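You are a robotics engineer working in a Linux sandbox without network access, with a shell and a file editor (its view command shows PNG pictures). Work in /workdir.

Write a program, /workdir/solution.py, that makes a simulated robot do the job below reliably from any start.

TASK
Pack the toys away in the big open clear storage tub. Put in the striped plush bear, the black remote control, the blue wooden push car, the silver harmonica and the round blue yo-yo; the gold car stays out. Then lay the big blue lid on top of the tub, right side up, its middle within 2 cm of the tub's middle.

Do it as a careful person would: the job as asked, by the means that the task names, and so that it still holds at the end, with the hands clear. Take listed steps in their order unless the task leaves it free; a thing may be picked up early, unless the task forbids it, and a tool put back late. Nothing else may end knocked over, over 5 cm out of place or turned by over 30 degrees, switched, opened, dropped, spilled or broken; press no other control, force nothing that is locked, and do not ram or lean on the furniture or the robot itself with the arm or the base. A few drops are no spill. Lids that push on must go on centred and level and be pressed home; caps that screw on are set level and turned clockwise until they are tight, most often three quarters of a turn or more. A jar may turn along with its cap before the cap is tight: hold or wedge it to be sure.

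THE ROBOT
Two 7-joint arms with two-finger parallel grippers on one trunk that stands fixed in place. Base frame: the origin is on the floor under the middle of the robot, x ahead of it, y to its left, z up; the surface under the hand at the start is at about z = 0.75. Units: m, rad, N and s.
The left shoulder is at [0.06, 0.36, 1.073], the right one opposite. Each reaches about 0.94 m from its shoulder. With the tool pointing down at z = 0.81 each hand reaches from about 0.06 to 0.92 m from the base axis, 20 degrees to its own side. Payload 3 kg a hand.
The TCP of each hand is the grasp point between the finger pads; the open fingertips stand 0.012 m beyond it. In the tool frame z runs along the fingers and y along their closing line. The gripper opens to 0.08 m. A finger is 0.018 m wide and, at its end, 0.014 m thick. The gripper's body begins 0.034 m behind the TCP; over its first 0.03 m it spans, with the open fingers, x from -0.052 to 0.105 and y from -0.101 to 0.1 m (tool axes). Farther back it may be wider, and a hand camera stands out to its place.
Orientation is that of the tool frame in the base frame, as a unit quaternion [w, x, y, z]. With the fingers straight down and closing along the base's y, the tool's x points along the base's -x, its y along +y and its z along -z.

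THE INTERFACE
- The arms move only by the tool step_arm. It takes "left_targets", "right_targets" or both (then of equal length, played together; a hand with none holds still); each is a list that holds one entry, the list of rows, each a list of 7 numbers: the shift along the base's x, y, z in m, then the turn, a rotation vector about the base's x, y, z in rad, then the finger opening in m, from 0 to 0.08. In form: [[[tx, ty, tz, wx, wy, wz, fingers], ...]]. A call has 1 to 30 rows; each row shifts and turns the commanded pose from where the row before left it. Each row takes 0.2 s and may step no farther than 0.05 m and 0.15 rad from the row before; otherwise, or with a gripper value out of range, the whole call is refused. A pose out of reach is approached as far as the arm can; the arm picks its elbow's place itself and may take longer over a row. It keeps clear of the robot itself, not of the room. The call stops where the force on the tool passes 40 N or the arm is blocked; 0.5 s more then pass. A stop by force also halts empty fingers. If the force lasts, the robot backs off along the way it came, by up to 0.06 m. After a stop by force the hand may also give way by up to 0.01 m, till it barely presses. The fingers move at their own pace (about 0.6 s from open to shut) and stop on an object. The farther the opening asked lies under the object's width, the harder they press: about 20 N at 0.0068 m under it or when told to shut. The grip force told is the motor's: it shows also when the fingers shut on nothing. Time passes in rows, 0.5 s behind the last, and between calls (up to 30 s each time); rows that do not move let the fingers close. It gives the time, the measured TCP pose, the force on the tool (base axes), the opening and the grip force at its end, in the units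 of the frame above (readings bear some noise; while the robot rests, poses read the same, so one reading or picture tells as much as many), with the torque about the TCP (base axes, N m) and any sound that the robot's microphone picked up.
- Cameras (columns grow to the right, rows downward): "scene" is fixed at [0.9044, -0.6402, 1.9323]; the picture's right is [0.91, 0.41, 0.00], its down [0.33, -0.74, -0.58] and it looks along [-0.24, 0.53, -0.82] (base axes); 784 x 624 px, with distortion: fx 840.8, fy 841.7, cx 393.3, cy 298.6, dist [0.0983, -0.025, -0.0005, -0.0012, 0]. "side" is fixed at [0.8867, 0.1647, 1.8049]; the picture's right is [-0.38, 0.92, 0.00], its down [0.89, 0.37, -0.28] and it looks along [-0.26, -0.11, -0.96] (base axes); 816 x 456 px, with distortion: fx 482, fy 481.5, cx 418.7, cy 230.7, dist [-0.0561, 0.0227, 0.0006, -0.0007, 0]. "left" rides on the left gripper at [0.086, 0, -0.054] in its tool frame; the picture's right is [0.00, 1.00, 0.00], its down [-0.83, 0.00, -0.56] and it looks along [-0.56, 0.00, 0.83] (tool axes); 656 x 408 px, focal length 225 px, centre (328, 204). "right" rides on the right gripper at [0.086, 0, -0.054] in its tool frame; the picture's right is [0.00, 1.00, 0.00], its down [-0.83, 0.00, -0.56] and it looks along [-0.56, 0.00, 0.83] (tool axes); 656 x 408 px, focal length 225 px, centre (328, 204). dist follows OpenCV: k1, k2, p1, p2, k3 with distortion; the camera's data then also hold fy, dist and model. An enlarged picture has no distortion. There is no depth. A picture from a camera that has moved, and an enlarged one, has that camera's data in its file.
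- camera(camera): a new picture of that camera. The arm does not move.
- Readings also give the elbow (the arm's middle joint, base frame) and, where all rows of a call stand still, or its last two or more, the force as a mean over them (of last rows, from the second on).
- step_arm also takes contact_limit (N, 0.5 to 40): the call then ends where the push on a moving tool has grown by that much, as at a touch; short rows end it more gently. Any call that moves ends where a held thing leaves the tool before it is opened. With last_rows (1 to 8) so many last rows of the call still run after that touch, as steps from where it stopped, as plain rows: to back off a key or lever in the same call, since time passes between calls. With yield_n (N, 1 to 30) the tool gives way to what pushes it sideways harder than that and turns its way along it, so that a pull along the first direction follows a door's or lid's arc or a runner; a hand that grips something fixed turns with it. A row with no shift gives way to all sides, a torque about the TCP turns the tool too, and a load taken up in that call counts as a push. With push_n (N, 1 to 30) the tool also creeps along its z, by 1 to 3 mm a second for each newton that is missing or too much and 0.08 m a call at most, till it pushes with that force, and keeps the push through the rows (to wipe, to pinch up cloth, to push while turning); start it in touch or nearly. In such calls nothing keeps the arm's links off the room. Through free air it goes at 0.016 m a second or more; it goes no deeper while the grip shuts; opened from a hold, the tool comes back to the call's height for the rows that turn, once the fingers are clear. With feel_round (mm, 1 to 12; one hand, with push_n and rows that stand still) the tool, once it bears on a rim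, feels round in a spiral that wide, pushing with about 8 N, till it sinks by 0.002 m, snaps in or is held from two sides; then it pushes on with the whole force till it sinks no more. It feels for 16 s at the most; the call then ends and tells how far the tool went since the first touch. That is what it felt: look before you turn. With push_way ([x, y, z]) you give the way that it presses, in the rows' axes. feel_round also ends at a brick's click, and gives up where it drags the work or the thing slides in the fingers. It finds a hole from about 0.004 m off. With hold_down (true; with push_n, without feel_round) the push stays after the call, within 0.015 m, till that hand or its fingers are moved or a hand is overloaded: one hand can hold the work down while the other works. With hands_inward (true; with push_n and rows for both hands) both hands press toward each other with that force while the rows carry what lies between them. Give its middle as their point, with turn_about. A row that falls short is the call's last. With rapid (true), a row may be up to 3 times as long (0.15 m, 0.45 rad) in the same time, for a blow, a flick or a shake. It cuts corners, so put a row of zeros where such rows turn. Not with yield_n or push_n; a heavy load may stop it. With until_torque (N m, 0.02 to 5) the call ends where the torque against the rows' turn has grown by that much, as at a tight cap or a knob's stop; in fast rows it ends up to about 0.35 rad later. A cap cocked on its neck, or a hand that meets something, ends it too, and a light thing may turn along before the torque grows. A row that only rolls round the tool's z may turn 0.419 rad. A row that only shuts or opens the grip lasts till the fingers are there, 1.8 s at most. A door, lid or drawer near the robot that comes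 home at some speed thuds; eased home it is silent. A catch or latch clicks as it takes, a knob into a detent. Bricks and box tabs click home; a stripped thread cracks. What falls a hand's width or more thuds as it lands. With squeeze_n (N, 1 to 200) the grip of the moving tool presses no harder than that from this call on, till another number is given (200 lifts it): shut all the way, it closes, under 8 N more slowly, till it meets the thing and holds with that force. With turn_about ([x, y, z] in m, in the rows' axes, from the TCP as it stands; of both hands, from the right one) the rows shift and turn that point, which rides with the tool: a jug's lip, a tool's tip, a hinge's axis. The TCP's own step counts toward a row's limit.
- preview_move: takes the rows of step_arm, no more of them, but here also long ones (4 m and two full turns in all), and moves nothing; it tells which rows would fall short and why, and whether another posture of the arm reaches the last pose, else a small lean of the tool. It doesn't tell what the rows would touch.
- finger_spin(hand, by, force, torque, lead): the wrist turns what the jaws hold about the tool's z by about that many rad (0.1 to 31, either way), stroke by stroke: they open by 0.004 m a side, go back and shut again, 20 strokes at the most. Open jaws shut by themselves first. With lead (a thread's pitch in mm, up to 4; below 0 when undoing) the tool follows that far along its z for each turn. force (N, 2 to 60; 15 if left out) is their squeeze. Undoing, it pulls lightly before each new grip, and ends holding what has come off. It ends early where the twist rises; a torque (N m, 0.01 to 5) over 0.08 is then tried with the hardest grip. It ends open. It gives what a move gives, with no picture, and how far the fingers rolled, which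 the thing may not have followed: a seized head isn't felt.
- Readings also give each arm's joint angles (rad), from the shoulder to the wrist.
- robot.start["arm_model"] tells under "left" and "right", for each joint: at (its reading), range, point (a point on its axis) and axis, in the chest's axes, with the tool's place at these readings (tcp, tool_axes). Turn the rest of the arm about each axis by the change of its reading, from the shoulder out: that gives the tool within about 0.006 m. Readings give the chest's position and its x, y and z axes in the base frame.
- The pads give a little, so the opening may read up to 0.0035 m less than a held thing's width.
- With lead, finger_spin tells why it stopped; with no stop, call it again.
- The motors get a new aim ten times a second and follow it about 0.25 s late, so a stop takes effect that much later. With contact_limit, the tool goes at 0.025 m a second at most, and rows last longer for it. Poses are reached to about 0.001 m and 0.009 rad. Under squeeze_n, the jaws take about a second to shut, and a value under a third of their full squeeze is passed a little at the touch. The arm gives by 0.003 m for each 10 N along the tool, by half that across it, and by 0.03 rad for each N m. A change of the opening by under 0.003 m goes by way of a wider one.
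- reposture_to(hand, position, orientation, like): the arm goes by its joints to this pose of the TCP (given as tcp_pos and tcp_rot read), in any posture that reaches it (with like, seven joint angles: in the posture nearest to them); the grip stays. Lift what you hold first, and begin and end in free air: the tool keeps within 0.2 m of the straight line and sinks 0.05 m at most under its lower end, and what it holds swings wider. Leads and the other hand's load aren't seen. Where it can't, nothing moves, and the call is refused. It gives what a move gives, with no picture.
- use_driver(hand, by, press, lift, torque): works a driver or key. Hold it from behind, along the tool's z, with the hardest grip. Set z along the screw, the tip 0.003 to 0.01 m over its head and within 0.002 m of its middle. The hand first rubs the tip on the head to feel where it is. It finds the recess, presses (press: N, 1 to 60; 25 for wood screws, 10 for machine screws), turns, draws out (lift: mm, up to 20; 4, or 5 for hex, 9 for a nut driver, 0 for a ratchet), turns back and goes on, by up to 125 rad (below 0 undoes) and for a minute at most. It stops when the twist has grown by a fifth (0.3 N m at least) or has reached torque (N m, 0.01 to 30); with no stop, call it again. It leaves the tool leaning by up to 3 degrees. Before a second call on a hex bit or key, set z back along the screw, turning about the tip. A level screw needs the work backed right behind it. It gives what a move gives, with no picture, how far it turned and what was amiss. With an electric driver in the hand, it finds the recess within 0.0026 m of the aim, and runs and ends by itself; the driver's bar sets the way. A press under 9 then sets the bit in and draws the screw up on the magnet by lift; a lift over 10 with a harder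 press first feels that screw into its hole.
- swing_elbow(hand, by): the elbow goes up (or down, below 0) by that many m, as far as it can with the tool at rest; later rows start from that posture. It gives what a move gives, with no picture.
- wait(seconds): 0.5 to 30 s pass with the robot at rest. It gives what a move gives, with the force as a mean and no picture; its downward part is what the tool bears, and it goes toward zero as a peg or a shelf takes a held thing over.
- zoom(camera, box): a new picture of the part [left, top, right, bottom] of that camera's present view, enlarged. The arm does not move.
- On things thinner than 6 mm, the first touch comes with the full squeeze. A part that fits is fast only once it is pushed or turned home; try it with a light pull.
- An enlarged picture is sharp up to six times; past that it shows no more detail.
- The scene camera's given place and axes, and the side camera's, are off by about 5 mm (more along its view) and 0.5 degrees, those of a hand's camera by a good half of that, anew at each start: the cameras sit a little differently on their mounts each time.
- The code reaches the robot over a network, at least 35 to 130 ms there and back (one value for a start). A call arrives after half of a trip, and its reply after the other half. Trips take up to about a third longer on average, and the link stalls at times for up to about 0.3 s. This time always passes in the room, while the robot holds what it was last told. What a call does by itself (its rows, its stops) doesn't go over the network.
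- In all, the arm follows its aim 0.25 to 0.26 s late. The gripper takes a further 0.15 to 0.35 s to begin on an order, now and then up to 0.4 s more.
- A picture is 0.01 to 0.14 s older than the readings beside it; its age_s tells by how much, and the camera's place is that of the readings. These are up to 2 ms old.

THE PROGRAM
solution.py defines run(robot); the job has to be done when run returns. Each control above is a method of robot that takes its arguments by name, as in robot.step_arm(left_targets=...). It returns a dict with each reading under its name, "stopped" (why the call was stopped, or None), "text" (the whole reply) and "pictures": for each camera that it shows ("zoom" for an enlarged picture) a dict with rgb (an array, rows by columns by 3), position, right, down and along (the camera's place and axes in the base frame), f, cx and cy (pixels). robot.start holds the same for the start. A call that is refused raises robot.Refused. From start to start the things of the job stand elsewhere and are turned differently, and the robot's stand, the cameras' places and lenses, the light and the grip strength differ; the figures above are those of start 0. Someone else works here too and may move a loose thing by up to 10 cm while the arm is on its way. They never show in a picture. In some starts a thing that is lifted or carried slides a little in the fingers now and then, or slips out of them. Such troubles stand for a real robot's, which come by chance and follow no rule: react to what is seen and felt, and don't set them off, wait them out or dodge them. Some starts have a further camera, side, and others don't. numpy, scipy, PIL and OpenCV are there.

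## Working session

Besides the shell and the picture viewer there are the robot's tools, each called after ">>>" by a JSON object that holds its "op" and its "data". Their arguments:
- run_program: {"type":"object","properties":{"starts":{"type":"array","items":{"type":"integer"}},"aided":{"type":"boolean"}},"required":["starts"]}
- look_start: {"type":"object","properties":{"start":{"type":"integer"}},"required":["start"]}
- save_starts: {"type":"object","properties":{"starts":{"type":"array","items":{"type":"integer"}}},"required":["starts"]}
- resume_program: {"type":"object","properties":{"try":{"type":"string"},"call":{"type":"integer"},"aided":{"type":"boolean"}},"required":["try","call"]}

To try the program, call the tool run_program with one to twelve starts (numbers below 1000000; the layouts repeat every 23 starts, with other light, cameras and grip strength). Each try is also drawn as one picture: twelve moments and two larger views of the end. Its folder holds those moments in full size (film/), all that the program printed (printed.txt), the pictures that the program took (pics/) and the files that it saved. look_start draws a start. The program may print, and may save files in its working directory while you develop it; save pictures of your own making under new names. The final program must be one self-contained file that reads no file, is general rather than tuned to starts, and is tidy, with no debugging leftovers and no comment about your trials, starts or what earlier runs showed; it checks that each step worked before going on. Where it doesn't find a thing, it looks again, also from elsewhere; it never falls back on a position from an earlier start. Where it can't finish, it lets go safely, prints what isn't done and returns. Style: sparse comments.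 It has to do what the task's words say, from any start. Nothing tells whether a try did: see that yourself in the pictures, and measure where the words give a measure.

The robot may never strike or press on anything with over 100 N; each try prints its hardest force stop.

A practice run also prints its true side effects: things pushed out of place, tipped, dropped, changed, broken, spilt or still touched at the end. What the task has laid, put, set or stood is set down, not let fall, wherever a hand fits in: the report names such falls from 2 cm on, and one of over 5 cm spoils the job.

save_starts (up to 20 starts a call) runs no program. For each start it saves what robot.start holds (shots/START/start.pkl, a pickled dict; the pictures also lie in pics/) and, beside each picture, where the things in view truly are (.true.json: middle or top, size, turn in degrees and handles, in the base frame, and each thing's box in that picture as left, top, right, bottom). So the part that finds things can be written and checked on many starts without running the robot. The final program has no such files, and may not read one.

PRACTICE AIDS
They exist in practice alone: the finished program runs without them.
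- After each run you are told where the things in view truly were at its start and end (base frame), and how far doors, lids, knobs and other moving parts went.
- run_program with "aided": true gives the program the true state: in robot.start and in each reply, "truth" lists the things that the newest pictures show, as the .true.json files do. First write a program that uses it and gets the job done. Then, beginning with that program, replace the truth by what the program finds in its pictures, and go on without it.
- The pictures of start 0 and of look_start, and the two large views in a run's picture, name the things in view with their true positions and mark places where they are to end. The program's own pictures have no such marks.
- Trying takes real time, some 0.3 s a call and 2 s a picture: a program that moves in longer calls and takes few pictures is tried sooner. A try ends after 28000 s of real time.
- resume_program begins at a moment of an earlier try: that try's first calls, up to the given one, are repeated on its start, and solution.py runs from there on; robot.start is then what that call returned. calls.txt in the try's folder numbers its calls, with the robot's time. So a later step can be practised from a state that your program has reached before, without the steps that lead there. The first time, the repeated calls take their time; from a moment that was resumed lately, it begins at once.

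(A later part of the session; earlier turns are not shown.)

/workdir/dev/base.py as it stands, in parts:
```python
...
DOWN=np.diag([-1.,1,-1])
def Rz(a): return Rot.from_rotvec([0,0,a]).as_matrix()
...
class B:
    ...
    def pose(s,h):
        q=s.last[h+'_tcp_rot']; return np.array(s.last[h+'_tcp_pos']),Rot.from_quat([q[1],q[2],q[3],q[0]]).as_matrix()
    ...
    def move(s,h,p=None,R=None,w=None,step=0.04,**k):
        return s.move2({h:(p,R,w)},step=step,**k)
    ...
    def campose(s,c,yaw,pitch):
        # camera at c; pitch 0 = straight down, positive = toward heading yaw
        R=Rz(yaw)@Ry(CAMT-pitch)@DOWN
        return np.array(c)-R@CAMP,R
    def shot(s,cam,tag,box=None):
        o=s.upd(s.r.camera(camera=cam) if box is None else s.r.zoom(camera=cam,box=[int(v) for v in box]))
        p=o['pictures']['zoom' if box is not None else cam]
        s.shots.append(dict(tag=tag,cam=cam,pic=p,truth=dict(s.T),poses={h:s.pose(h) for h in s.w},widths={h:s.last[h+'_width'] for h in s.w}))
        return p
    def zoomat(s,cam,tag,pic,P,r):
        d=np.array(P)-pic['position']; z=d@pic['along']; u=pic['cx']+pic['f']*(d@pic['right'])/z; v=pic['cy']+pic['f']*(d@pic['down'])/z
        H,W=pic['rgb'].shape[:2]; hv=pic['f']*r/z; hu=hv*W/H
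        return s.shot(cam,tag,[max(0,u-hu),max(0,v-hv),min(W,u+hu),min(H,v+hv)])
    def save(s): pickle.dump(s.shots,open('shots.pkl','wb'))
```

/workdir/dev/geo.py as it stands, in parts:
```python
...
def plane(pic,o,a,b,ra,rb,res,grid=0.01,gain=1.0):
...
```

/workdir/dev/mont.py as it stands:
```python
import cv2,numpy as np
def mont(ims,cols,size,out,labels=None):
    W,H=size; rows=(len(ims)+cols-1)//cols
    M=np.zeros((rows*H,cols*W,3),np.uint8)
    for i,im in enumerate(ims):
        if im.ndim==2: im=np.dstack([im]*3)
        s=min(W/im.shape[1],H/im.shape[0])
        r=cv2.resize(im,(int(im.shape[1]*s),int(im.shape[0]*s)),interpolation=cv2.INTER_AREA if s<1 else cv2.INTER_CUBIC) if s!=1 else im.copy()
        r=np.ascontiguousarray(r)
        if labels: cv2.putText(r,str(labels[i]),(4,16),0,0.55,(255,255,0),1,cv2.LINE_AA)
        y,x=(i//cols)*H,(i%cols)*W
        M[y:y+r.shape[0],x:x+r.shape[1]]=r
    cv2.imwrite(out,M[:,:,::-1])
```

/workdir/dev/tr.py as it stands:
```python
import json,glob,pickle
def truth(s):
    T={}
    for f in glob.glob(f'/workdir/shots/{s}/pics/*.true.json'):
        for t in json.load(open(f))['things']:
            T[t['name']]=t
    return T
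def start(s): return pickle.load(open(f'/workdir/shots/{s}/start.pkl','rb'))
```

```bash
cd /workdir
cat > dev/e5.py <<'E'
def run(robot):
    b=B(robot); T=b.T; h='left'; n='clear storage tub'
    def probe(tag,ang,hyaw,z,d,d0=0.0):
        t=T[n]; c=np.array(t['centre']); a=np.radians((t['yaw']+45)%90-45+ang); u=np.array([np.cos(a),np.sin(a),0]); c[2]=0.75+z
        R=Rz((a+np.radians(hyaw)+3.6)%(2*np.pi)-3.6)@DOWN
        if np.abs(b.pose(h)[1]-R).max()>0.2:
            b.move(h,[*b.pose(h)[0][:2],0.92]); b.move(h,[c[0],c[1],0.92],DOWN,0); b.move(h,[c[0],c[1],0.92],R,0); b.move(h,[c[0],c[1],0.9],R,0,step=0.01)
        b.move(h,c+u*d0,R,0,step=0.015); c1=np.array(T[n]['centre']); b.move(h,c+u*d,R,step=0.004)
        c2=np.array(T[n]['centre']); print(tag,'ang',ang,'tcp z',z,'tcp off %.4f'%((b.pose(h)[0]-c2)@u),'moved',np.round((c1-c)[:2],3),np.round((c2-c1)[:2],3),T[n]['yaw'],T[n]['tilt'])
        b.move(h,[c2[0],c2[1],c[2]],step=0.015)
    for i,z in enumerate((0.116,0.107,0.097,0.087,0.077)):
        probe('finger',180*(i%2),180*(i%2),z,0.115,0.08)
    for i,z in enumerate((0.116,0.097,0.077,0.077)):
        probe('finger',[45,225,45,202][i],180*(i%2),z,0.13,0.08)
    for i,z in enumerate((0.06,0.045,0.035,0.025)):
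        probe('end',90+180*(i%2),-90+180*(i%2),z,0.018)
    for i,z in enumerate((0.06,0.045,0.035,0.02)):
        probe('end',45+180*(i%2),-90+180*(i%2),z,0.032)
    for z in (0.05,0.035,0.025):
        probe('camera',180,180,z,0.02); probe('box',0,0,z,0.065)
    b.move(h,[*b.pose(h)[0][:2],0.95],w=0.08)
    c=np.array(T['blue wooden push car']['centre']); a=np.radians(T['blue wooden push car']['yaw'])
    b.move(h,*b.campose(c+[0,0,0.3],0,0)); p=b.shot(h,'car'); b.zoomat(h,'car_z',p,c,0.075)
    for k,aa in enumerate((a-np.pi,a-1.5*np.pi)):
        b.move(h,*b.campose(c+Rz(aa)@[-0.14,0,0.17],aa,0.7)); p=b.shot(h,'car'); b.zoomat(h,'car_s%d'%k,p,c,0.07)
    b.save()
E
cat dev/base.py dev/e5.py > solution.py
```

```text
(no output)
```

>>> {"op": "run_program", "data": {"starts": [4], "aided": true}}

```text
start 4: the program ran to its end; ended at 161 s after 103 calls; force stops 0; side effects: none; picture: runs/007_start4/film.png
truly, at the start (base frame, m): striped plush bear middle [0.641, -0.208, 0.78]; clear storage tub middle [0.473, 0.134, 0.804], turned 76.0 degrees; blue wooden push car middle [0.737, 0.199, 0.785], turned 168.0 degrees; black remote control middle [0.858, -0.032, 0.765], turned -159.0 degrees; yo-yo middle [0.713, 0.036, 0.768], turned 165.0 degrees; harmonica middle [0.854, 0.082, 0.76], turned 149.0 degrees; blue tub lid middle [0.404, -0.19, 0.757], turned -90.0 degrees; battery middle [0.56, 0.385, 0.761], turned 3.0 degrees
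truly, at the end (base frame, m): striped plush bear middle [0.641, -0.208, 0.78]; clear storage tub middle [0.46, 0.14, 0.804], turned 75.0 degrees; blue wooden push car middle [0.737, 0.199, 0.785], turned 168.0 degrees; black remote control middle [0.858, -0.032, 0.765], turned -159.0 degrees; yo-yo middle [0.713, 0.036, 0.768], turned 165.0 degrees; harmonica middle [0.854, 0.082, 0.76], turned 149.0 degrees; blue tub lid middle [0.404, -0.19, 0.757], turned -90.0 degrees; rear push car wheels middle [0.774, 0.191, 0.766], turned to 0.0 degrees (shut 0.0, open 360.0); front push car wheels middle [0.7, 0.207, 0.766], turned to 0.0 degrees (shut 0.0, open 360.0); kitchen scale tare button middle [0.729, 0.42, 0.769], slid to -0.0 (shut 0.0, open 0.002); battery middle [0.56, 0.385, 0.761], turned 3.0 degrees; kitchen scale middle [0.815, 0.475, 0.759], turned -90.0 degrees; battery middle [0.56, 0.42, 0.761], turned 0.0 degrees; white battery tray middle [0.56, 0.42, 0.757], turned -90.0 degrees; battery middle [0.56, 0.455, 0.761], turned -3.0 degrees; orange forward key middle [0.883, -0.005, 0.767], slid to -0.0 (shut 0.0, open 0.002)
truly, parts that move: front push car wheels turns from 0 (shut) to 360 (open) degrees: 0 at the start, 0 to 0 on the way, 0 at the end; kitchen scale tare button slides from 0 (shut) to 2 (open) mm: -0 at the start, -0 to -0 on the way, -0 at the end; rear push car wheels turns from 0 (shut) to 360 (open) degrees: 0 at the start, 0 to 0 on the way, 0 at the end; black reverse key slides from 0 (shut) to 2 (open) mm: -0 at the start, -0 to -0 on the way, -0 at the end; orange forward key slides from 0 (shut) to 2 (open) mm: -0 at the start, -0 to -0 on the way, -0 at the end
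finger ang 0 tcp z 0.116 tcp off 0.1076 moved [0. 0.] [ 0.008 -0.001] 76.0 0
finger ang 180 tcp z 0.107 tcp off 0.1062 moved [0. 0.] [-0.008  0.002] 76.0 0
finger ang 0 tcp z 0.097 tcp off 0.1041 moved [0. 0.] [ 0.01  -0.002] 76.0 0
finger ang 180 tcp z 0.087 tcp off 0.1023 moved [0. 0.] [-0.013  0.003] 76.0 0
finger ang 0 tcp z 0.077 tcp off 0.1005 moved [0. 0.] [ 0.015 -0.004] 76.0 0
finger ang 45 tcp z 0.116 tcp off 0.1197 moved [0. 0.] [0.009 0.006] 76.0 0
finger ang 225 tcp z 0.097 tcp off 0.1163 moved [0. 0.] [-0.01  -0.006] 76.0 0
finger ang 45 tcp z 0.077 tcp off 0.1120 moved [0. 0.] [0.016 0.009] 76.0 0
finger ang 202 tcp z 0.077 tcp off 0.1050 moved [0. 0.] [-0.025 -0.001] 76.0 0
end ang 90 tcp z 0.06 tcp off 0.0160 moved [0. 0.] [0.001 0.003] 76.0 0
end ang 270 tcp z 0.045 tcp off 0.0130 moved [0. 0.] [-0.001 -0.004] 76.0 0
end ang 90 tcp z 0.035 tcp off 0.0116 moved [0. 0.] [0.002 0.006] 76.0 0
end ang 270 tcp z 0.025 tcp off 0.0105 moved [0. 0.] [-0.001 -0.007] 76.0 0
end ang 45 tcp z 0.06 tcp off 0.0283 moved [0. 0.] [0.003 0.002] 76.0 0
end ang 225 tcp z 0.045 tcp off 0.0259 moved [0. 0.] [-0.005 -0.003] 76.0 0
end ang 45 tcp z 0.035 tcp off 0.0238 moved [0. 0.] [0.008 0.004] 76.0 0
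end ang 225 tcp z 0.02 tcp off 0.0218 moved [0. 0.] [-0.007 -0.005] 75.0 0
  short left [ 0.001  -0.0015  0.0038]
camera ang 180 tcp z 0.05 tcp off 0.0158 moved [0. 0.] [-0.004  0.   ] 75.0 0
box ang 0 tcp z 0.05 tcp off 0.0628 moved [0. 0.] [ 0.004 -0.001] 75.0 0
camera ang 180 tcp z 0.035 tcp off 0.0075 moved [0. 0.] [-0.011  0.004] 75.0 0
box ang 0 tcp z 0.035 tcp off 0.0608 moved [0. 0.] [ 0.005 -0.001] 75.0 0
camera ang 180 tcp z 0.025 tcp off 0.0064 moved [0. 0.] [-0.014  0.003] 75.0 0
box ang 0 tcp z 0.025 tcp off 0.0594 moved [0. 0.] [ 0.005 -0.001] 75.0 0
  short left [-0.0524 -0.0094 -0.0069]
```

```bash
cd /workdir; R=$(ls -d runs/* | tail -1); cat $R/printed.txt | cut -c1-120 | head -4;  python3 - $R <<'E'
import sys,pickle; sys.path.insert(0,'dev')
from mont import *; from geo import *
S={s['tag']:s for s in pickle.load(open(sys.argv[1]+'/shots.pkl','rb'))}
t=S['car_s1']['truth']['blue wooden push car']; a=np.radians(t['yaw']); c=np.array([*t['centre'][:2],0.75]); u=np.array([np.cos(a),np.sin(a),0]); v=np.array([-u[1],u[0],0]); z=np.array([0,0,1.])
sg=np.sign((S['car_s1']['pic']['position']-c)@v)
mont([plane(S['car_z']['pic'],c+0.058*z,u,-v,(-.08,.08),(-.05,.05),0.00025,gain=1.4),plane(S['car_z']['pic'],c+0.02*z,u,-v,(-.08,.08),(-.05,.05),0.00025,gain=1.4),plane(S['car_s1']['pic'],c+sg*0.019*v,u,-z,(-.08,.08),(-.08,.02),0.00025,gain=1.4)],3,(640,400),'v/a.jpg')
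E
```

```text
finger ang 0 tcp z 0.116 tcp off 0.1076 moved [0. 0.] [ 0.008 -0.001] 76.0 0
finger ang 180 tcp z 0.107 tcp off 0.1062 moved [0. 0.] [-0.008  0.002] 76.0 0
finger ang 0 tcp z 0.097 tcp off 0.1041 moved [0. 0.] [ 0.01  -0.002] 76.0 0
finger ang 180 tcp z 0.087 tcp off 0.1023 moved [0. 0.] [-0.013  0.003] 76.0 0
```

View /workdir/v/a.jpg

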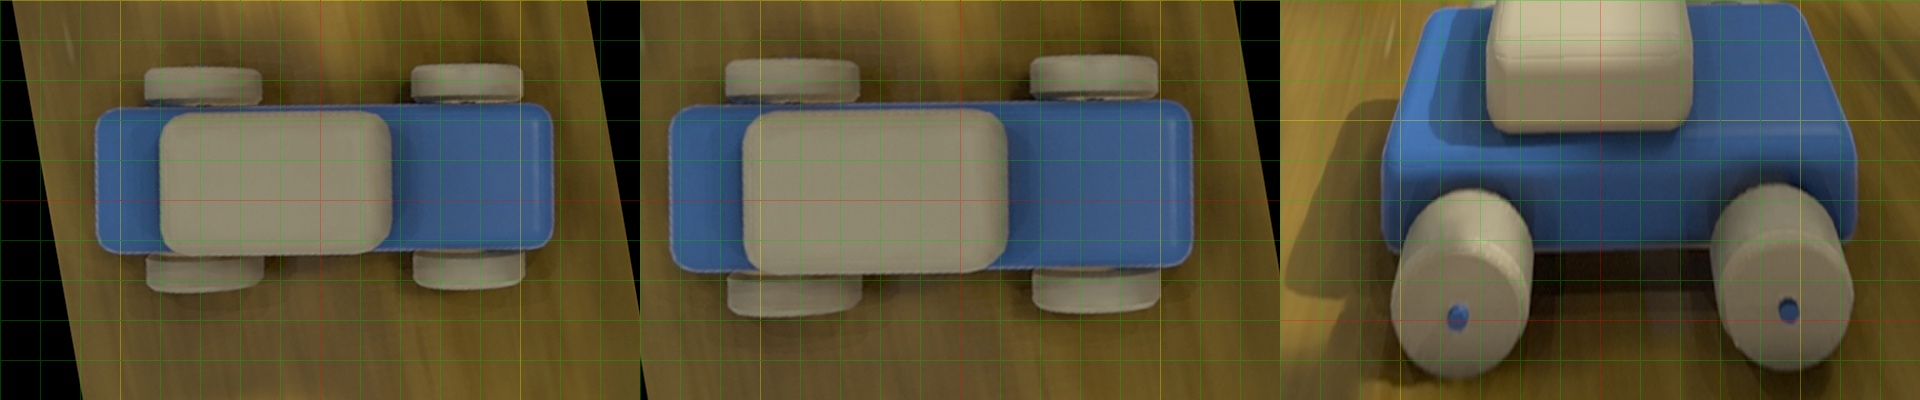

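```bash
cd /workdir
mkdir -p src; cat > src/a_base.py <<'E'
"""Pack five toys into the clear tub and lay the blue lid on it."""
from dataclasses import dataclass, replace
from functools import lru_cache
from itertools import combinations, product

import cv2
import numpy as np
from scipy.optimize import least_squares
from scipy.spatial.transform import Rotation

TABLE = 0.75
SIDES = {"left": 1, "right": -1}
SHOULDER = {side: np.array([0.06, 0.36 * s, 1.073]) for side, s in SIDES.items()}
WRIST_REACH = 0.7165
OPEN = 0.08
UP = np.array([0.0, 0.0, 1.0])
DOWN = np.diag([-1.0, 1.0, -1.0, 1.0])
DEG = np.pi / 180


class GiveUp(Exception):
    """The present step cannot be done."""


# ---------------------------------------------------------------- poses (4 x 4)

def shift(x=0.0, y=0.0, z=0.0):
    pose = np.eye(4)
    pose[:3, 3] = x, y, z
    return pose


def turn(x=0.0, y=0.0, z=0.0):
    pose = np.eye(4)
    pose[:3, :3] = cv2.Rodrigues(np.array([x, y, z], float))[0]
    return pose


def on_table(x, y, yaw, height=0.0):
    return shift(x, y, TABLE + height) @ turn(z=yaw)


def at_height(pose, z):
    return shift(z=z - pose[2, 3]) @ pose


def apply(pose, points):
    return np.asarray(points) @ pose[:3, :3].T + pose[:3, 3]


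def yaw_of(pose):
    return np.arctan2(pose[1, 0], pose[0, 0])


def wrap(angle, period=2 * np.pi):
    return (angle + period / 2) % period - period / 2


def rotvec(pose):
    return Rotation.from_matrix(pose[:3, :3]).as_rotvec()


def gap(a, b):
    return np.linalg.norm(a[:2, 3] - b[:2, 3])


def unit(vector):
    return vector / max(np.linalg.norm(vector), 1e-9)


def lean_and_yaw(side, tool):
    """Split a tool pose into its lean and a yaw that is unwrapped to suit the last joint."""
    axis = np.array([tool[1, 2], -tool[0, 2], 0.0])
    lean = unit(axis) * np.arccos(np.clip(-tool[2, 2], -1, 1))
    out = tool[:2, 3] - SHOULDER[side][:2]
    middle = np.arctan2(out[1], out[0]) - SIDES[side] * np.pi / 4
    twist = wrap(yaw_of(turn(*-lean) @ tool @ DOWN) - middle)
    return lean, middle + twist, twist


def wrist_of(side, tool):
    along = tool[:3, 2]
    flange = tool[:3, 3] - 0.207 * along
    back = SHOULDER[side] - flange
    return flange + 0.088 * unit(back - along * (back @ along))


def reachable(side, tool, spare=0.0):
    stretch = np.linalg.norm(wrist_of(side, tool) - SHOULDER[side])
    if not 0.23 < stretch < WRIST_REACH - spare:
        return False
    outward = tool[:2, 2] @ unit(tool[:2, 3] - SHOULDER[side][:2])
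    if outward > 0.25 + stretch:
        return False
    return abs(lean_and_yaw(side, tool)[2]) < 2.6
E
cat > src/b_models.py <<'E'


# ---------------------------------------------------------------- shapes

def box_skin(centre, half, step):
    axes = [np.linspace(-1, 1, max(2, int(np.ceil(2 * h / step)) + 1)) for h in half]
    grid = np.stack(np.meshgrid(*axes), -1).reshape(-1, 3)
    return grid[np.abs(grid).max(1) == 1] * half + centre


class Part:
    """A convex piece of one colour: a superellipsoid, from ball (powers 2, 2) to box."""

    def __init__(self, colour, centre, half, powers=(10, 10), axis=2):
        self.colour, self.centre, self.half = colour, np.array(centre), np.array(half)
        self.powers, self.axis = powers, axis
        self.skin = self.sample(0.003)
        self.hull = self.sample(0.005)

    def sample(self, step):
        cube = box_skin(np.zeros(3), self.half, step) / self.half
        a, b, c = np.abs(np.roll(cube, 2 - self.axis, 1)).T
        n, m = self.powers
        norm = ((a ** n + b ** n) ** (m / n) + c ** m) ** (1 / m)
        return cube / norm[:, None] * self.half + self.centre


@dataclass(frozen=True)
class Grip:
    """Where the TCP goes on a thing, the closing line's turn, and the width there."""
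    x: float
    z: float
    width: float
    angle: float = 0.0
    firm: bool = True


def underside(points, cell):
    points = points[np.argsort(points[:, 2])]
    return points[np.unique(np.round(points[:, :2] / cell), axis=0, return_index=True)[1]]


class Shape:
    """A thing in one way of lying: x along it, the origin under its middle."""

    def __init__(self, parts, grips):
        self.parts, self.grips = parts, grips
        self.skin = np.vstack([part.skin for part in parts])
        self.height = self.skin[:, 2].max()
        self.middle = np.array([0, 0, self.height / 2])
        self.sole = underside(self.skin, 0.005)


@dataclass(eq=False)
class Toy:
    name: str
    shapes: tuple
    berth: tuple
    soft: bool = False
    round: bool = False


def bear_shape():
    ball, drum = (2, 2), (2, 12)
    return Shape([
        Part("fur", (-0.020, 0, 0.033), (0.034, 0.034, 0.033), (2, 3), 0),
        Part("white", (-0.003, 0, 0.033), (0.007, 0.034, 0.033), drum, 0),
        Part("yellow", (0.022, 0, 0.033), (0.030, 0.036, 0.033), (2, 2.4), 0),
    ], [Grip(0.0, 0.038, 0.066)])


def remote_shape():
    return Shape([
        Part("black", (-0.037, 0, 0.0155), (0.023, 0.0145, 0.0155), (4, 20)),
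        Part("black", (0.022, 0, 0.0155), (0.037, 0.012, 0.014)),
    ], [Grip(0.024, 0.022, 0.024), Grip(0.046, 0.022, 0.024, firm=False)])


def car_shape():
    wheels = [Part("tan", (x, y, 0.016), (0.016, 0.005, 0.016), (2, 10), 1)
              for x, y in product((-0.038, 0.038), (-0.026, 0.026))]
    return Shape(wheels + [
        Part("blue", (0, 0, 0.024), (0.0625, 0.02, 0.015)),
        Part("tan", (-0.0135, 0, 0.0505), (0.0285, 0.018, 0.0115), (8, 8)),
    ], [Grip(-0.002, 0.054, 0.036), Grip(-0.0135, 0.055, 0.057, np.pi / 2)])


def harmonica_shape():
    return Shape([Part("steel", (0, 0, 0.0105), (0.051, 0.014, 0.0105), (20, 10))],
                 [Grip(0.0, 0.018, 0.028), Grip(0.034, 0.019, 0.028, firm=False),
                  Grip(-0.034, 0.019, 0.028, firm=False)])


def yoyo_shape():
    return Shape([Part("blue", (0, 0, z), (0.0275, 0.0275, 0.0085), (2, 3)) for z in (0.0085, 0.0275)],
                 [Grip(0.0, 0.029, 0.055), Grip(0.009, 0.029, 0.055, firm=False),
                  Grip(0.016, 0.030, 0.055, firm=False)])


# A berth is (along, across) in the tub, with the bear's wall at negative "across".
BEAR = Toy("plush bear", (bear_shape(),), (0.0, -0.062), soft=True)
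REMOTE = Toy("remote control", (remote_shape(),), (-0.026, 0.0))
CAR = Toy("push car", (car_shape(),), (-0.012, 0.057))
HARMONICA = Toy("harmonica", (harmonica_shape(),), (-0.026, 0.0))
YOYO = Toy("yo-yo", (yoyo_shape(),), (0.064, 0.0), round=True)
TOYS = (BEAR, REMOTE, CAR, HARMONICA, YOYO)

TUB_RIM, TUB_HEIGHT, TUB_FLOOR = 0.1205, 0.108, 0.004
TUB_WALL, TUB_TAPER = 0.0975, 0.182
HEADROOM = 0.096
LID_HALF, LID_BEAD, LID_HEIGHT, LID_SEAT = 0.1245, 0.1165, 0.014, 0.100


def squircle(half, z, count=96, power=3.5):
    angle = np.linspace(0, 2 * np.pi, count, endpoint=False)
    c, s = np.cos(angle), np.sin(angle)
    radius = half / (np.abs(c) ** power + np.abs(s) ** power) ** (1 / power)
    return np.column_stack([radius * c, radius * s, np.full(count, z)])


@lru_cache(maxsize=None)
def hand_skin(opening):
    """Points on the fingers, the gripper's body, its camera and the wrist, in the tool frame."""
    lens = shift(0.0925, 0, -0.066) @ turn(y=-34 * DEG)
    stalk = shift(0.055, 0, -0.086) @ turn(y=-20 * DEG)
    skins = [box_skin((0, 0, -0.073), (0.021, 0.1, 0.038), 0.008),
             box_skin((0, 0, -0.085), (0.031, 0.05, 0.025), 0.012),
             box_skin((-0.038, 0, -0.066), (0.014, 0.016, 0.02), 0.008),
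             apply(lens, box_skin((0, 0, 0), (0.012, 0.012, 0.012), 0.008)),
             apply(stalk, box_skin((0, 0, 0), (0.03, 0.005, 0.005), 0.008)),
             box_skin((0, -0.06, -0.135), (0.025, 0.03, 0.02), 0.015)]
    skins += [squircle(0.046, z, 24, 2) for z in np.arange(-0.25, -0.11, 0.015)]
    for s in (-1, 1):
        for z, inner, outer in ((0.012, 0, 0.014), (0.004, 0, 0.015), (-0.006, 0, 0.016),
                                (-0.015, 0.01, 0.021), (-0.025, 0.01, 0.026)):
            centre = (0, s * (opening + inner + outer) / 2, z)
            skins.append(box_skin(centre, (0.0095, (outer - inner) / 2, 0), 0.005))
    return np.unique(np.vstack(skins), axis=0)


@dataclass
class Sighting:
    shape: Shape
    pose: np.ndarray
    score: float = 0.0
E
cat > src/c_plan.py <<'E'


# ---------------------------------------------------------------- planning

CELL = 0.002
CORNER = np.array([0.0, -1.0])
GRID = np.stack(np.meshgrid(np.arange(680), np.arange(1000), indexing="ij"), -1) * CELL + CORNER


def disc(radius):
    return cv2.getStructuringElement(cv2.MORPH_ELLIPSE, (2 * int(round(radius)) + 1,) * 2)


def squircle_norm(pose, points, power=3.3):
    local = (points - pose[:2, 3]) @ pose[:2, :2]
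    return (np.abs(local) ** power).sum(-1) ** (1 / power)


class Relief:
    """Heights over the table on a fine grid; all that is under a height counts as solid."""

    def __init__(self, z=None):
        self.z = np.zeros(GRID.shape[:2], np.float32) if z is None else z.astype(np.float32)

    def index(self, points):
        cells = np.rint((points[..., :2] - CORNER) / CELL).astype(np.int32)
        return cells[..., 0] * self.z.shape[1] + cells[..., 1]

    def at(self, points):
        return self.z.take(self.index(points), mode="clip")

    def with_thing(self, thing):
        points = apply(thing.pose, thing.shape.skin)
        z = np.zeros_like(self.z)
        np.maximum.at(z.reshape(-1), self.index(points) % z.size, points[:, 2] - TABLE)
        return Relief(np.maximum(self.z, cv2.morphologyEx(z, cv2.MORPH_CLOSE, disc(2))))

    def with_tub(self, tub):
        norm = squircle_norm(tub, GRID)
        inside = np.clip((norm - TUB_WALL) / TUB_TAPER, TUB_FLOOR, TUB_HEIGHT)
        return Relief(np.maximum(self.z, inside * (norm < TUB_RIM + 0.003)))

    def grown(self, margin):
        return Relief(cv2.dilate(self.z, disc(margin / CELL)))

    def overlap(self, points):
        """How far the deepest of these points lies under the relief."""
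        return (self.at(points) + TABLE - points[:, 2]).max()

    def landing(self, offsets, spots):
        """The height at which a cloud of points, lowered at each spot, first touches."""
        index = self.index(spots)[:, None] + self.index(offsets[:, :2] + CORNER)
        return (self.z.take(index, mode="clip") - offsets[:, 2].astype(np.float32)).max(1)


@dataclass
class Grasp:
    side: str
    tool: np.ndarray
    held: np.ndarray
    grip: Grip
    opening: float
    cost: float


@dataclass
class Stow:
    tool: np.ndarray
    rest: np.ndarray
    fall: float
    cost: float


def forearm_skin(side, tool):
    """Points under the wrist joint and the forearm."""
    wrist = wrist_of(side, tool)
    back = unit(SHOULDER[side] - wrist)
    across = unit(np.cross(back, UP))
    under = np.cross(back, across)
    arc = [0.052 * (np.sin(a) * back + np.cos(a) * under) for a in np.linspace(-1.5, 1.5, 15)]
    line = [d * back + (0.045 - 0.1 * abs(d)) * under for d in np.arange(-0.05, 0.3, 0.008)]
    return (wrist + np.array(arc + line)[:, None] + np.linspace(-0.1, 0.1, 11)[:, None] * across).reshape(-1, 3)


def grasps(toy, thing, others):
    """The reachable ways to grip a thing from above, the plainest and roomiest first."""
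    own = Relief().with_thing(thing)
    tight, roomy = others.grown(0.003), others.grown(0.012)
    turns = np.arange(0, 360, 15) if toy.round else (0, 180)
    rolls = (0, 8, -8) if toy.round else (0, 8, -8, 16, -16, 24, -24)
    skews = (0,) if toy.round or toy.soft else (0, 15, -15)
    pitches = (0, 8, -8, 16, -16, 24, -24, 31, -31, 38, -38, 46, -46)
    found = []
    for grip, half_turn, roll, skew, pitch in product(thing.shape.grips, turns, rolls, skews, pitches):
        lying = thing.pose @ turn(z=half_turn * DEG) if toy.round else thing.pose
        facing = turn(z=0 if toy.round else grip.angle + half_turn * DEG)
        square = shift(grip.x, 0, grip.z) @ facing
        pitched = turn(y=pitch * DEG) @ DOWN
        tool = lying @ square @ turn(z=skew * DEG) @ turn(x=roll * DEG) @ pitched
        sides = [side for side in SIDES if reachable(side, tool)]
        if not sides:
            continue
        # A hard thing squares itself to the pads as they shut.
        held = np.linalg.inv(tool) @ lying if toy.soft else np.linalg.inv(square @ pitched)
        cost = abs(pitch) / 16 + abs(roll) / (16 if toy.soft else 5) + abs(skew) / 5
        cost += 0 if grip.firm else 2 + 60 * abs(grip.x) * toy.round
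        options = []
        for slack, slack_cost in ((0.024, 0.0), (0.012, 0.7)):
            opening = min(OPEN, grip.width + slack)
            hand = apply(tool, hand_skin(opening))
            if own.overlap(hand) > (0.012 if toy.soft else -0.001) or hand[:, 2].min() < TABLE + 0.002:
                continue
            squeeze = 600 * max(0, tight.overlap(hand) + 0.002) + min(1, 100 * max(0, roomy.overlap(hand) + 0.003))
            options.append((cost + slack_cost + squeeze, opening))
        for side in sides if options else ():
            total, opening = min(options)
            total += 600 * max(0, roomy.overlap(forearm_skin(side, tool)))
            total += 0.6 * (not reachable(side, tool, 0.006))
            found.append(Grasp(side, tool, held, grip, opening, total))
    return sorted(found, key=lambda grasp: grasp.cost)


def release_opening(toy, grip):
    return min(OPEN, grip.width + (0.008 if toy.soft else 0.007))


def berth_frames(tub, packed):
    """The turns and mirrorings of the packing pattern that best agree with what is in the tub."""
    frames = [tub @ turn(z=k * np.pi / 2) @ np.diag([mirror, 1.0, 1.0, 1.0])
              for k, mirror in product(range(4), (1, -1))]
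    misfit = np.array([sum(gap(frame @ shift(*toy.berth), thing.pose) for toy, thing in packed.items())
                       for frame in frames])
    return [frame for frame, off in zip(frames, misfit) if off < misfit.min() + 0.02]


class Packer:
    """Finds where a held toy can be set down in the tub: low, steady, and with room for the hand."""

    def __init__(self, tub, packed):
        self.tub = tub
        self.frames = berth_frames(tub, packed)
        walls, self.contents = Relief().with_tub(tub), Relief()
        for thing in packed.values():
            self.contents = self.contents.with_thing(thing)
        self.for_hand = Relief(np.maximum(walls.grown(0.004).z + 0.002, self.contents.grown(0.002).z))
        self.for_toy = Relief(np.maximum(walls.grown(0.004).z, self.contents.grown(0.002).z))
        self.ground = Relief(np.maximum(walls.z, self.contents.z))
        steps = np.arange(-0.072, 0.073, 0.004)
        spots = np.stack(np.meshgrid(steps, steps), -1).reshape(-1, 2) + np.rint(tub[:2, 3] / CELL) * CELL
        self.spots = spots[squircle_norm(tub, spots) < 0.072]

    def best(self, toy, shape, grasp):
        stow = self.search(toy, shape, grasp, 0.022, 30 if toy.round else 90)
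        if stow is None or stow.cost > 0.04:
            other = self.search(toy, shape, grasp, 1.0, 22.5)
            if other is not None and (stow is None or other.cost < stow.cost):
                stow = other
        return stow

    def search(self, toy, shape, grasp, stray, yaw_step):
        hand = hand_skin(release_opening(toy, grasp.grip))
        to_tool = shift(*-shape.middle) @ np.linalg.inv(grasp.held)
        rolls = (0, 15, -15, 24, -24, 30, -30, 36, -36) if toy.soft else (0, 7, -7, 14, -14)
        pitches = (0, 10, -10, 20, -20, 30, -30) if toy.round else (0, 8, -8)
        quarters = [(shape.sole[:, 0] * a > 0.004) & (shape.sole[:, 1] * b > 0.003)
                    for a, b in product((1, -1), repeat=2)]
        best = None
        for yaw in yaw_of(self.tub) + np.arange(0, 360, yaw_step) * DEG:
            off = np.min([np.linalg.norm(self.spots - (frame @ shift(*toy.berth))[:2, 3], axis=1)
                          + (0 if toy.round else 0.04 * abs(wrap(yaw - yaw_of(frame), np.pi)))
                          for frame in self.frames], 0)
            spots, off = self.spots[off < stray], off[off < stray]
            if not len(spots):
                continue
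            sole = apply(turn(z=yaw), shape.sole)
            props = np.array([self.ground.landing(sole[quarter], spots) for quarter in quarters])
            rest, wobble = props.mean(0), np.ptp(props, axis=0)
            top = props.max(0) + shape.height + 0.3 * wobble
            base = 0.3 * rest + 0.5 * wobble + 0.4 * off + 10 * np.maximum(0, top - HEADROOM)
            for roll, pitch in product(rolls, pitches):
                tilt_cost = (abs(roll) * (0.2 if toy.soft else 1) + abs(pitch)) * 0.0003
                keep = np.flatnonzero(base + tilt_cost < (best.cost if best else 1.0))
                if not len(keep):
                    continue
                attitude = turn(z=yaw) @ turn(y=pitch * DEG) @ turn(x=roll * DEG)
                cloud = apply(attitude @ to_tool, hand)
                cloud = cloud[cloud[:, 2] < TUB_HEIGHT - shape.middle[2]]
                height = np.maximum(self.for_hand.landing(cloud, spots[keep]),
                                    self.for_toy.landing(apply(attitude, shape.sole - shape.middle), spots[keep]))
                fall = np.maximum(0, height - shape.middle[2] - rest[keep])
                cost = base[keep] + tilt_cost + fall + 2 * np.maximum(0, fall - 0.015)
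                for i in np.argsort(cost)[:6]:
                    if best and cost[i] >= best.cost:
                        break
                    tool = shift(*spots[keep[i]], TABLE + height[i]) @ attitude @ to_tool
                    if reachable(grasp.side, tool, 0.006) and reachable(grasp.side, shift(z=0.17) @ tool, 0.003):
                        best = Stow(tool, on_table(*spots[keep[i]], yaw, rest[keep[i]]), fall[i], cost[i])
                        break
        return best
E
cat > dev/build.sh <<'E'
#!/bin/bash
cd /workdir; cat src/[a-z]_*.py > dev/sol.py; cat dev/sol.py "$@" > solution.py
E
chmod +x dev/build.sh; dev/build.sh
cat > dev/truthpose.py <<'E'


NAMES = {BEAR: 'striped plush bear', REMOTE: 'black remote control', CAR: 'blue wooden push car', HARMONICA: 'harmonica', YOYO: 'yo-yo'}
def true_pose(t):
    c = np.array(t['centre'])
    if 'corners' in t:
        C = np.array(t['corners']); ant = C[np.argmax(np.linalg.norm(C - c, axis=1))] - c
        yaw = np.arctan2(ant[1], ant[0]) - np.arctan2(np.sqrt(max(0, 0.039**2 - (ant[2] + 0.001)**2)), 0.076) + np.pi
        return on_table(c[0], c[1], yaw, c[2] - 0.78)
    h = {'blue wooden push car': 0.0353}.get(t['name'], t['size'][2] / 2)
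    return on_table(c[0], c[1], t['yaw'] * DEG, c[2] - h - TABLE)
E
cat > dev/lib.py <<'E'
import sys,time; sys.path.insert(0,'/workdir/dev')
from tr import *; from mont import mont
exec(open('/workdir/dev/sol.py').read()+open('/workdir/dev/truthpose.py').read())
np.set_printoptions(precision=3,suppress=True,linewidth=200)
E
cat > dev/t_pack.py <<'E'
from lib import *
tub=on_table(0.5,0.2,0.0); packed={}
for toy in TOYS:
    sh=toy.shapes[0]; P=Packer(tub,packed); res=[]
    for g in sh.grips:
        if not g.firm: continue
        for flip in (0,np.pi):
          for pitch in (0,16,-16):
            held=np.linalg.inv(shift(g.x,0,g.z)@turn(z=g.angle+flip)@turn(y=pitch*DEG)@DOWN)
            t=time.time(); s=P.best(toy,sh,Grasp('left',None,held,g,0,0))
            print(toy.name,'ang %.1f flip %.1f pitch %d'%(g.angle,flip,pitch),'cost %.3f fall %.3f'%(s.cost,s.fall),s.rest[:3,3]-tub[:3,3],round(yaw_of(s.rest)/DEG),np.round(lean_and_yaw('left',s.tool)[0][:2]/DEG),'%.1fs'%(time.time()-t))
            res.append(s)
    s=min(res,key=lambda s:s.cost); packed[toy]=Sighting(sh,s.rest)
cv2.imwrite('/workdir/v/a.png',cv2.resize((Packer(tub,packed).ground.z[180:320,530:670]*2300).astype(np.uint8),None,fx=3,fy=3))
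E
cd dev; python3 t_pack.py
```

```text
plush bear ang 0.0 flip 0.0 pitch 0 cost 0.008 fall 0.001 [0.    0.052 0.003] 0 [24. -0.] 0.0s
plush bear ang 0.0 flip 0.0 pitch 16 cost 0.010 fall 0.003 [0.    0.052 0.003] 0 [29. 17.] 0.0s
plush bear ang 0.0 flip 0.0 pitch -16 cost 0.016 fall 0.005 [ 0.056 -0.012  0.003] -90 [ -9. -29.] 0.1s
plush bear ang 0.0 flip 3.1 pitch 0 cost 0.008 fall 0.001 [0.    0.052 0.003] 0 [24. -0.] 0.0s
plush bear ang 0.0 flip 3.1 pitch 16 cost 0.010 fall 0.003 [0.    0.052 0.003] 0 [ 29. -17.] 0.0s
plush bear ang 0.0 flip 3.1 pitch -16 cost 0.016 fall 0.005 [ 0.056 -0.012  0.003] 90 [ -9. -29.] 0.1s
remote control ang 0.0 flip 0.0 pitch 0 cost 0.036 fall 0.018 [ 0.032 -0.008  0.003] 0 [-7. -8.] 0.0s
remote control ang 0.0 flip 0.0 pitch 16 cost 0.039 fall 0.008 [-0.024 -0.036  0.003] 45 [-6.  6.] 0.2s
remote control ang 0.0 flip 0.0 pitch -16 cost 0.041 fall 0.020 [-0.04   0.     0.003] 180 [ 0. 24.] 0.2s
remote control ang 0.0 flip 3.1 pitch 0 cost 0.036 fall 0.018 [ 0.032 -0.008  0.003] 0 [-7. -8.] 0.0s
remote control ang 0.0 flip 3.1 pitch 16 cost 0.041 fall 0.020 [-0.04   0.     0.003] 180 [ 0. 24.] 0.2s
remote control ang 0.0 flip 3.1 pitch -16 cost 0.038 fall 0.007 [-0.032 -0.036  0.003] 45 [-7. 16.] 0.2s
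push car ang 0.0 flip 0.0 pitch 0 cost 0.012 fall 0.006 [ 0.012 -0.056  0.004] 0 [-14.  -0.] 0.0s
push car ang 0.0 flip 0.0 pitch 16 cost 0.013 fall 0.007 [ 0.012 -0.056  0.004] 0 [-14.  16.] 0.0s
push car ang 0.0 flip 0.0 pitch -16 cost 0.017 fall 0.009 [ 0.016 -0.052  0.004] 0 [-14. -16.] 0.0s
push car ang 0.0 flip 3.1 pitch 0 cost 0.012 fall 0.006 [ 0.012 -0.056  0.004] 0 [-14.  -0.] 0.0s
push car ang 0.0 flip 3.1 pitch 16 cost 0.013 fall 0.007 [ 0.012 -0.056  0.004] 180 [-14.  16.] 0.0s
push car ang 0.0 flip 3.1 pitch -16 cost 0.017 fall 0.009 [ 0.012 -0.052  0.004] 180 [-14. -16.] 0.0s
push car ang 1.6 flip 0.0 pitch 0 cost 0.009 fall 0.005 [ 0.012 -0.056  0.004] 180 [-0. -8.] 0.0s
push car ang 1.6 flip 0.0 pitch 16 cost 0.015 fall 0.009 [ 0.012 -0.056  0.004] 180 [ 9. -8.] 0.0s
push car ang 1.6 flip 0.0 pitch -16 cost 0.009 fall 0.000 [-0.008 -0.052  0.004] 180 [-16.   0.] 0.0s
push car ang 1.6 flip 3.1 pitch 0 cost 0.007 fall 0.003 [ 0.012 -0.056  0.004] 0 [-7. -0.] 0.0s
push car ang 1.6 flip 3.1 pitch 16 cost 0.012 fall 0.006 [ 0.012 -0.056  0.004] 0 [ 2. -0.] 0.0s
push car ang 1.6 flip 3.1 pitch -16 cost 0.002 fall 0.000 [ 0.012 -0.056  0.004] 0 [-16.   0.] 0.0s
harmonica ang 0.0 flip 0.0 pitch 0 cost 0.033 fall 0.011 [ 0.044 -0.012  0.034] 0 [-7. -0.] 0.0s
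harmonica ang 0.0 flip 0.0 pitch 16 cost 0.032 fall 0.010 [ 0.044 -0.012  0.034] 180 [ -7. -16.] 0.0s
harmonica ang 0.0 flip 0.0 pitch -16 cost 0.032 fall 0.006 [ 0.04  -0.016  0.031] 0 [ -7. -16.] 0.0s
harmonica ang 0.0 flip 3.1 pitch 0 cost 0.033 fall 0.011 [ 0.044 -0.012  0.034] 0 [-7. -0.] 0.0s
harmonica ang 0.0 flip 3.1 pitch 16 cost 0.032 fall 0.006 [ 0.04  -0.016  0.031] 0 [ -7. -16.] 0.0s
harmonica ang 0.0 flip 3.1 pitch -16 cost 0.032 fall 0.010 [ 0.044 -0.012  0.034] 180 [ -7. -16.] 0.0s
yo-yo ang 0.0 flip 0.0 pitch 0 cost 0.042 fall 0.021 [-0.068  0.     0.004] 0 [ 0. 20.] 0.3s
yo-yo ang 0.0 flip 0.0 pitch 16 cost 0.033 fall 0.020 [-0.064  0.     0.004] 0 [ 0. 16.] 0.1s
yo-yo ang 0.0 flip 0.0 pitch -16 cost 0.033 fall 0.020 [-0.064  0.     0.004] 180 [ 0. 16.] 0.1s
yo-yo ang 0.0 flip 3.1 pitch 0 cost 0.042 fall 0.021 [-0.068  0.     0.004] 0 [ 0. 20.] 0.3s
yo-yo ang 0.0 flip 3.1 pitch 16 cost 0.033 fall 0.020 [-0.064  0.     0.004] 180 [ 0. 16.] 0.1s
yo-yo ang 0.0 flip 3.1 pitch -16 cost 0.033 fall 0.020 [-0.064  0.     0.004] 0 [ 0. 16.] 0.1s
```

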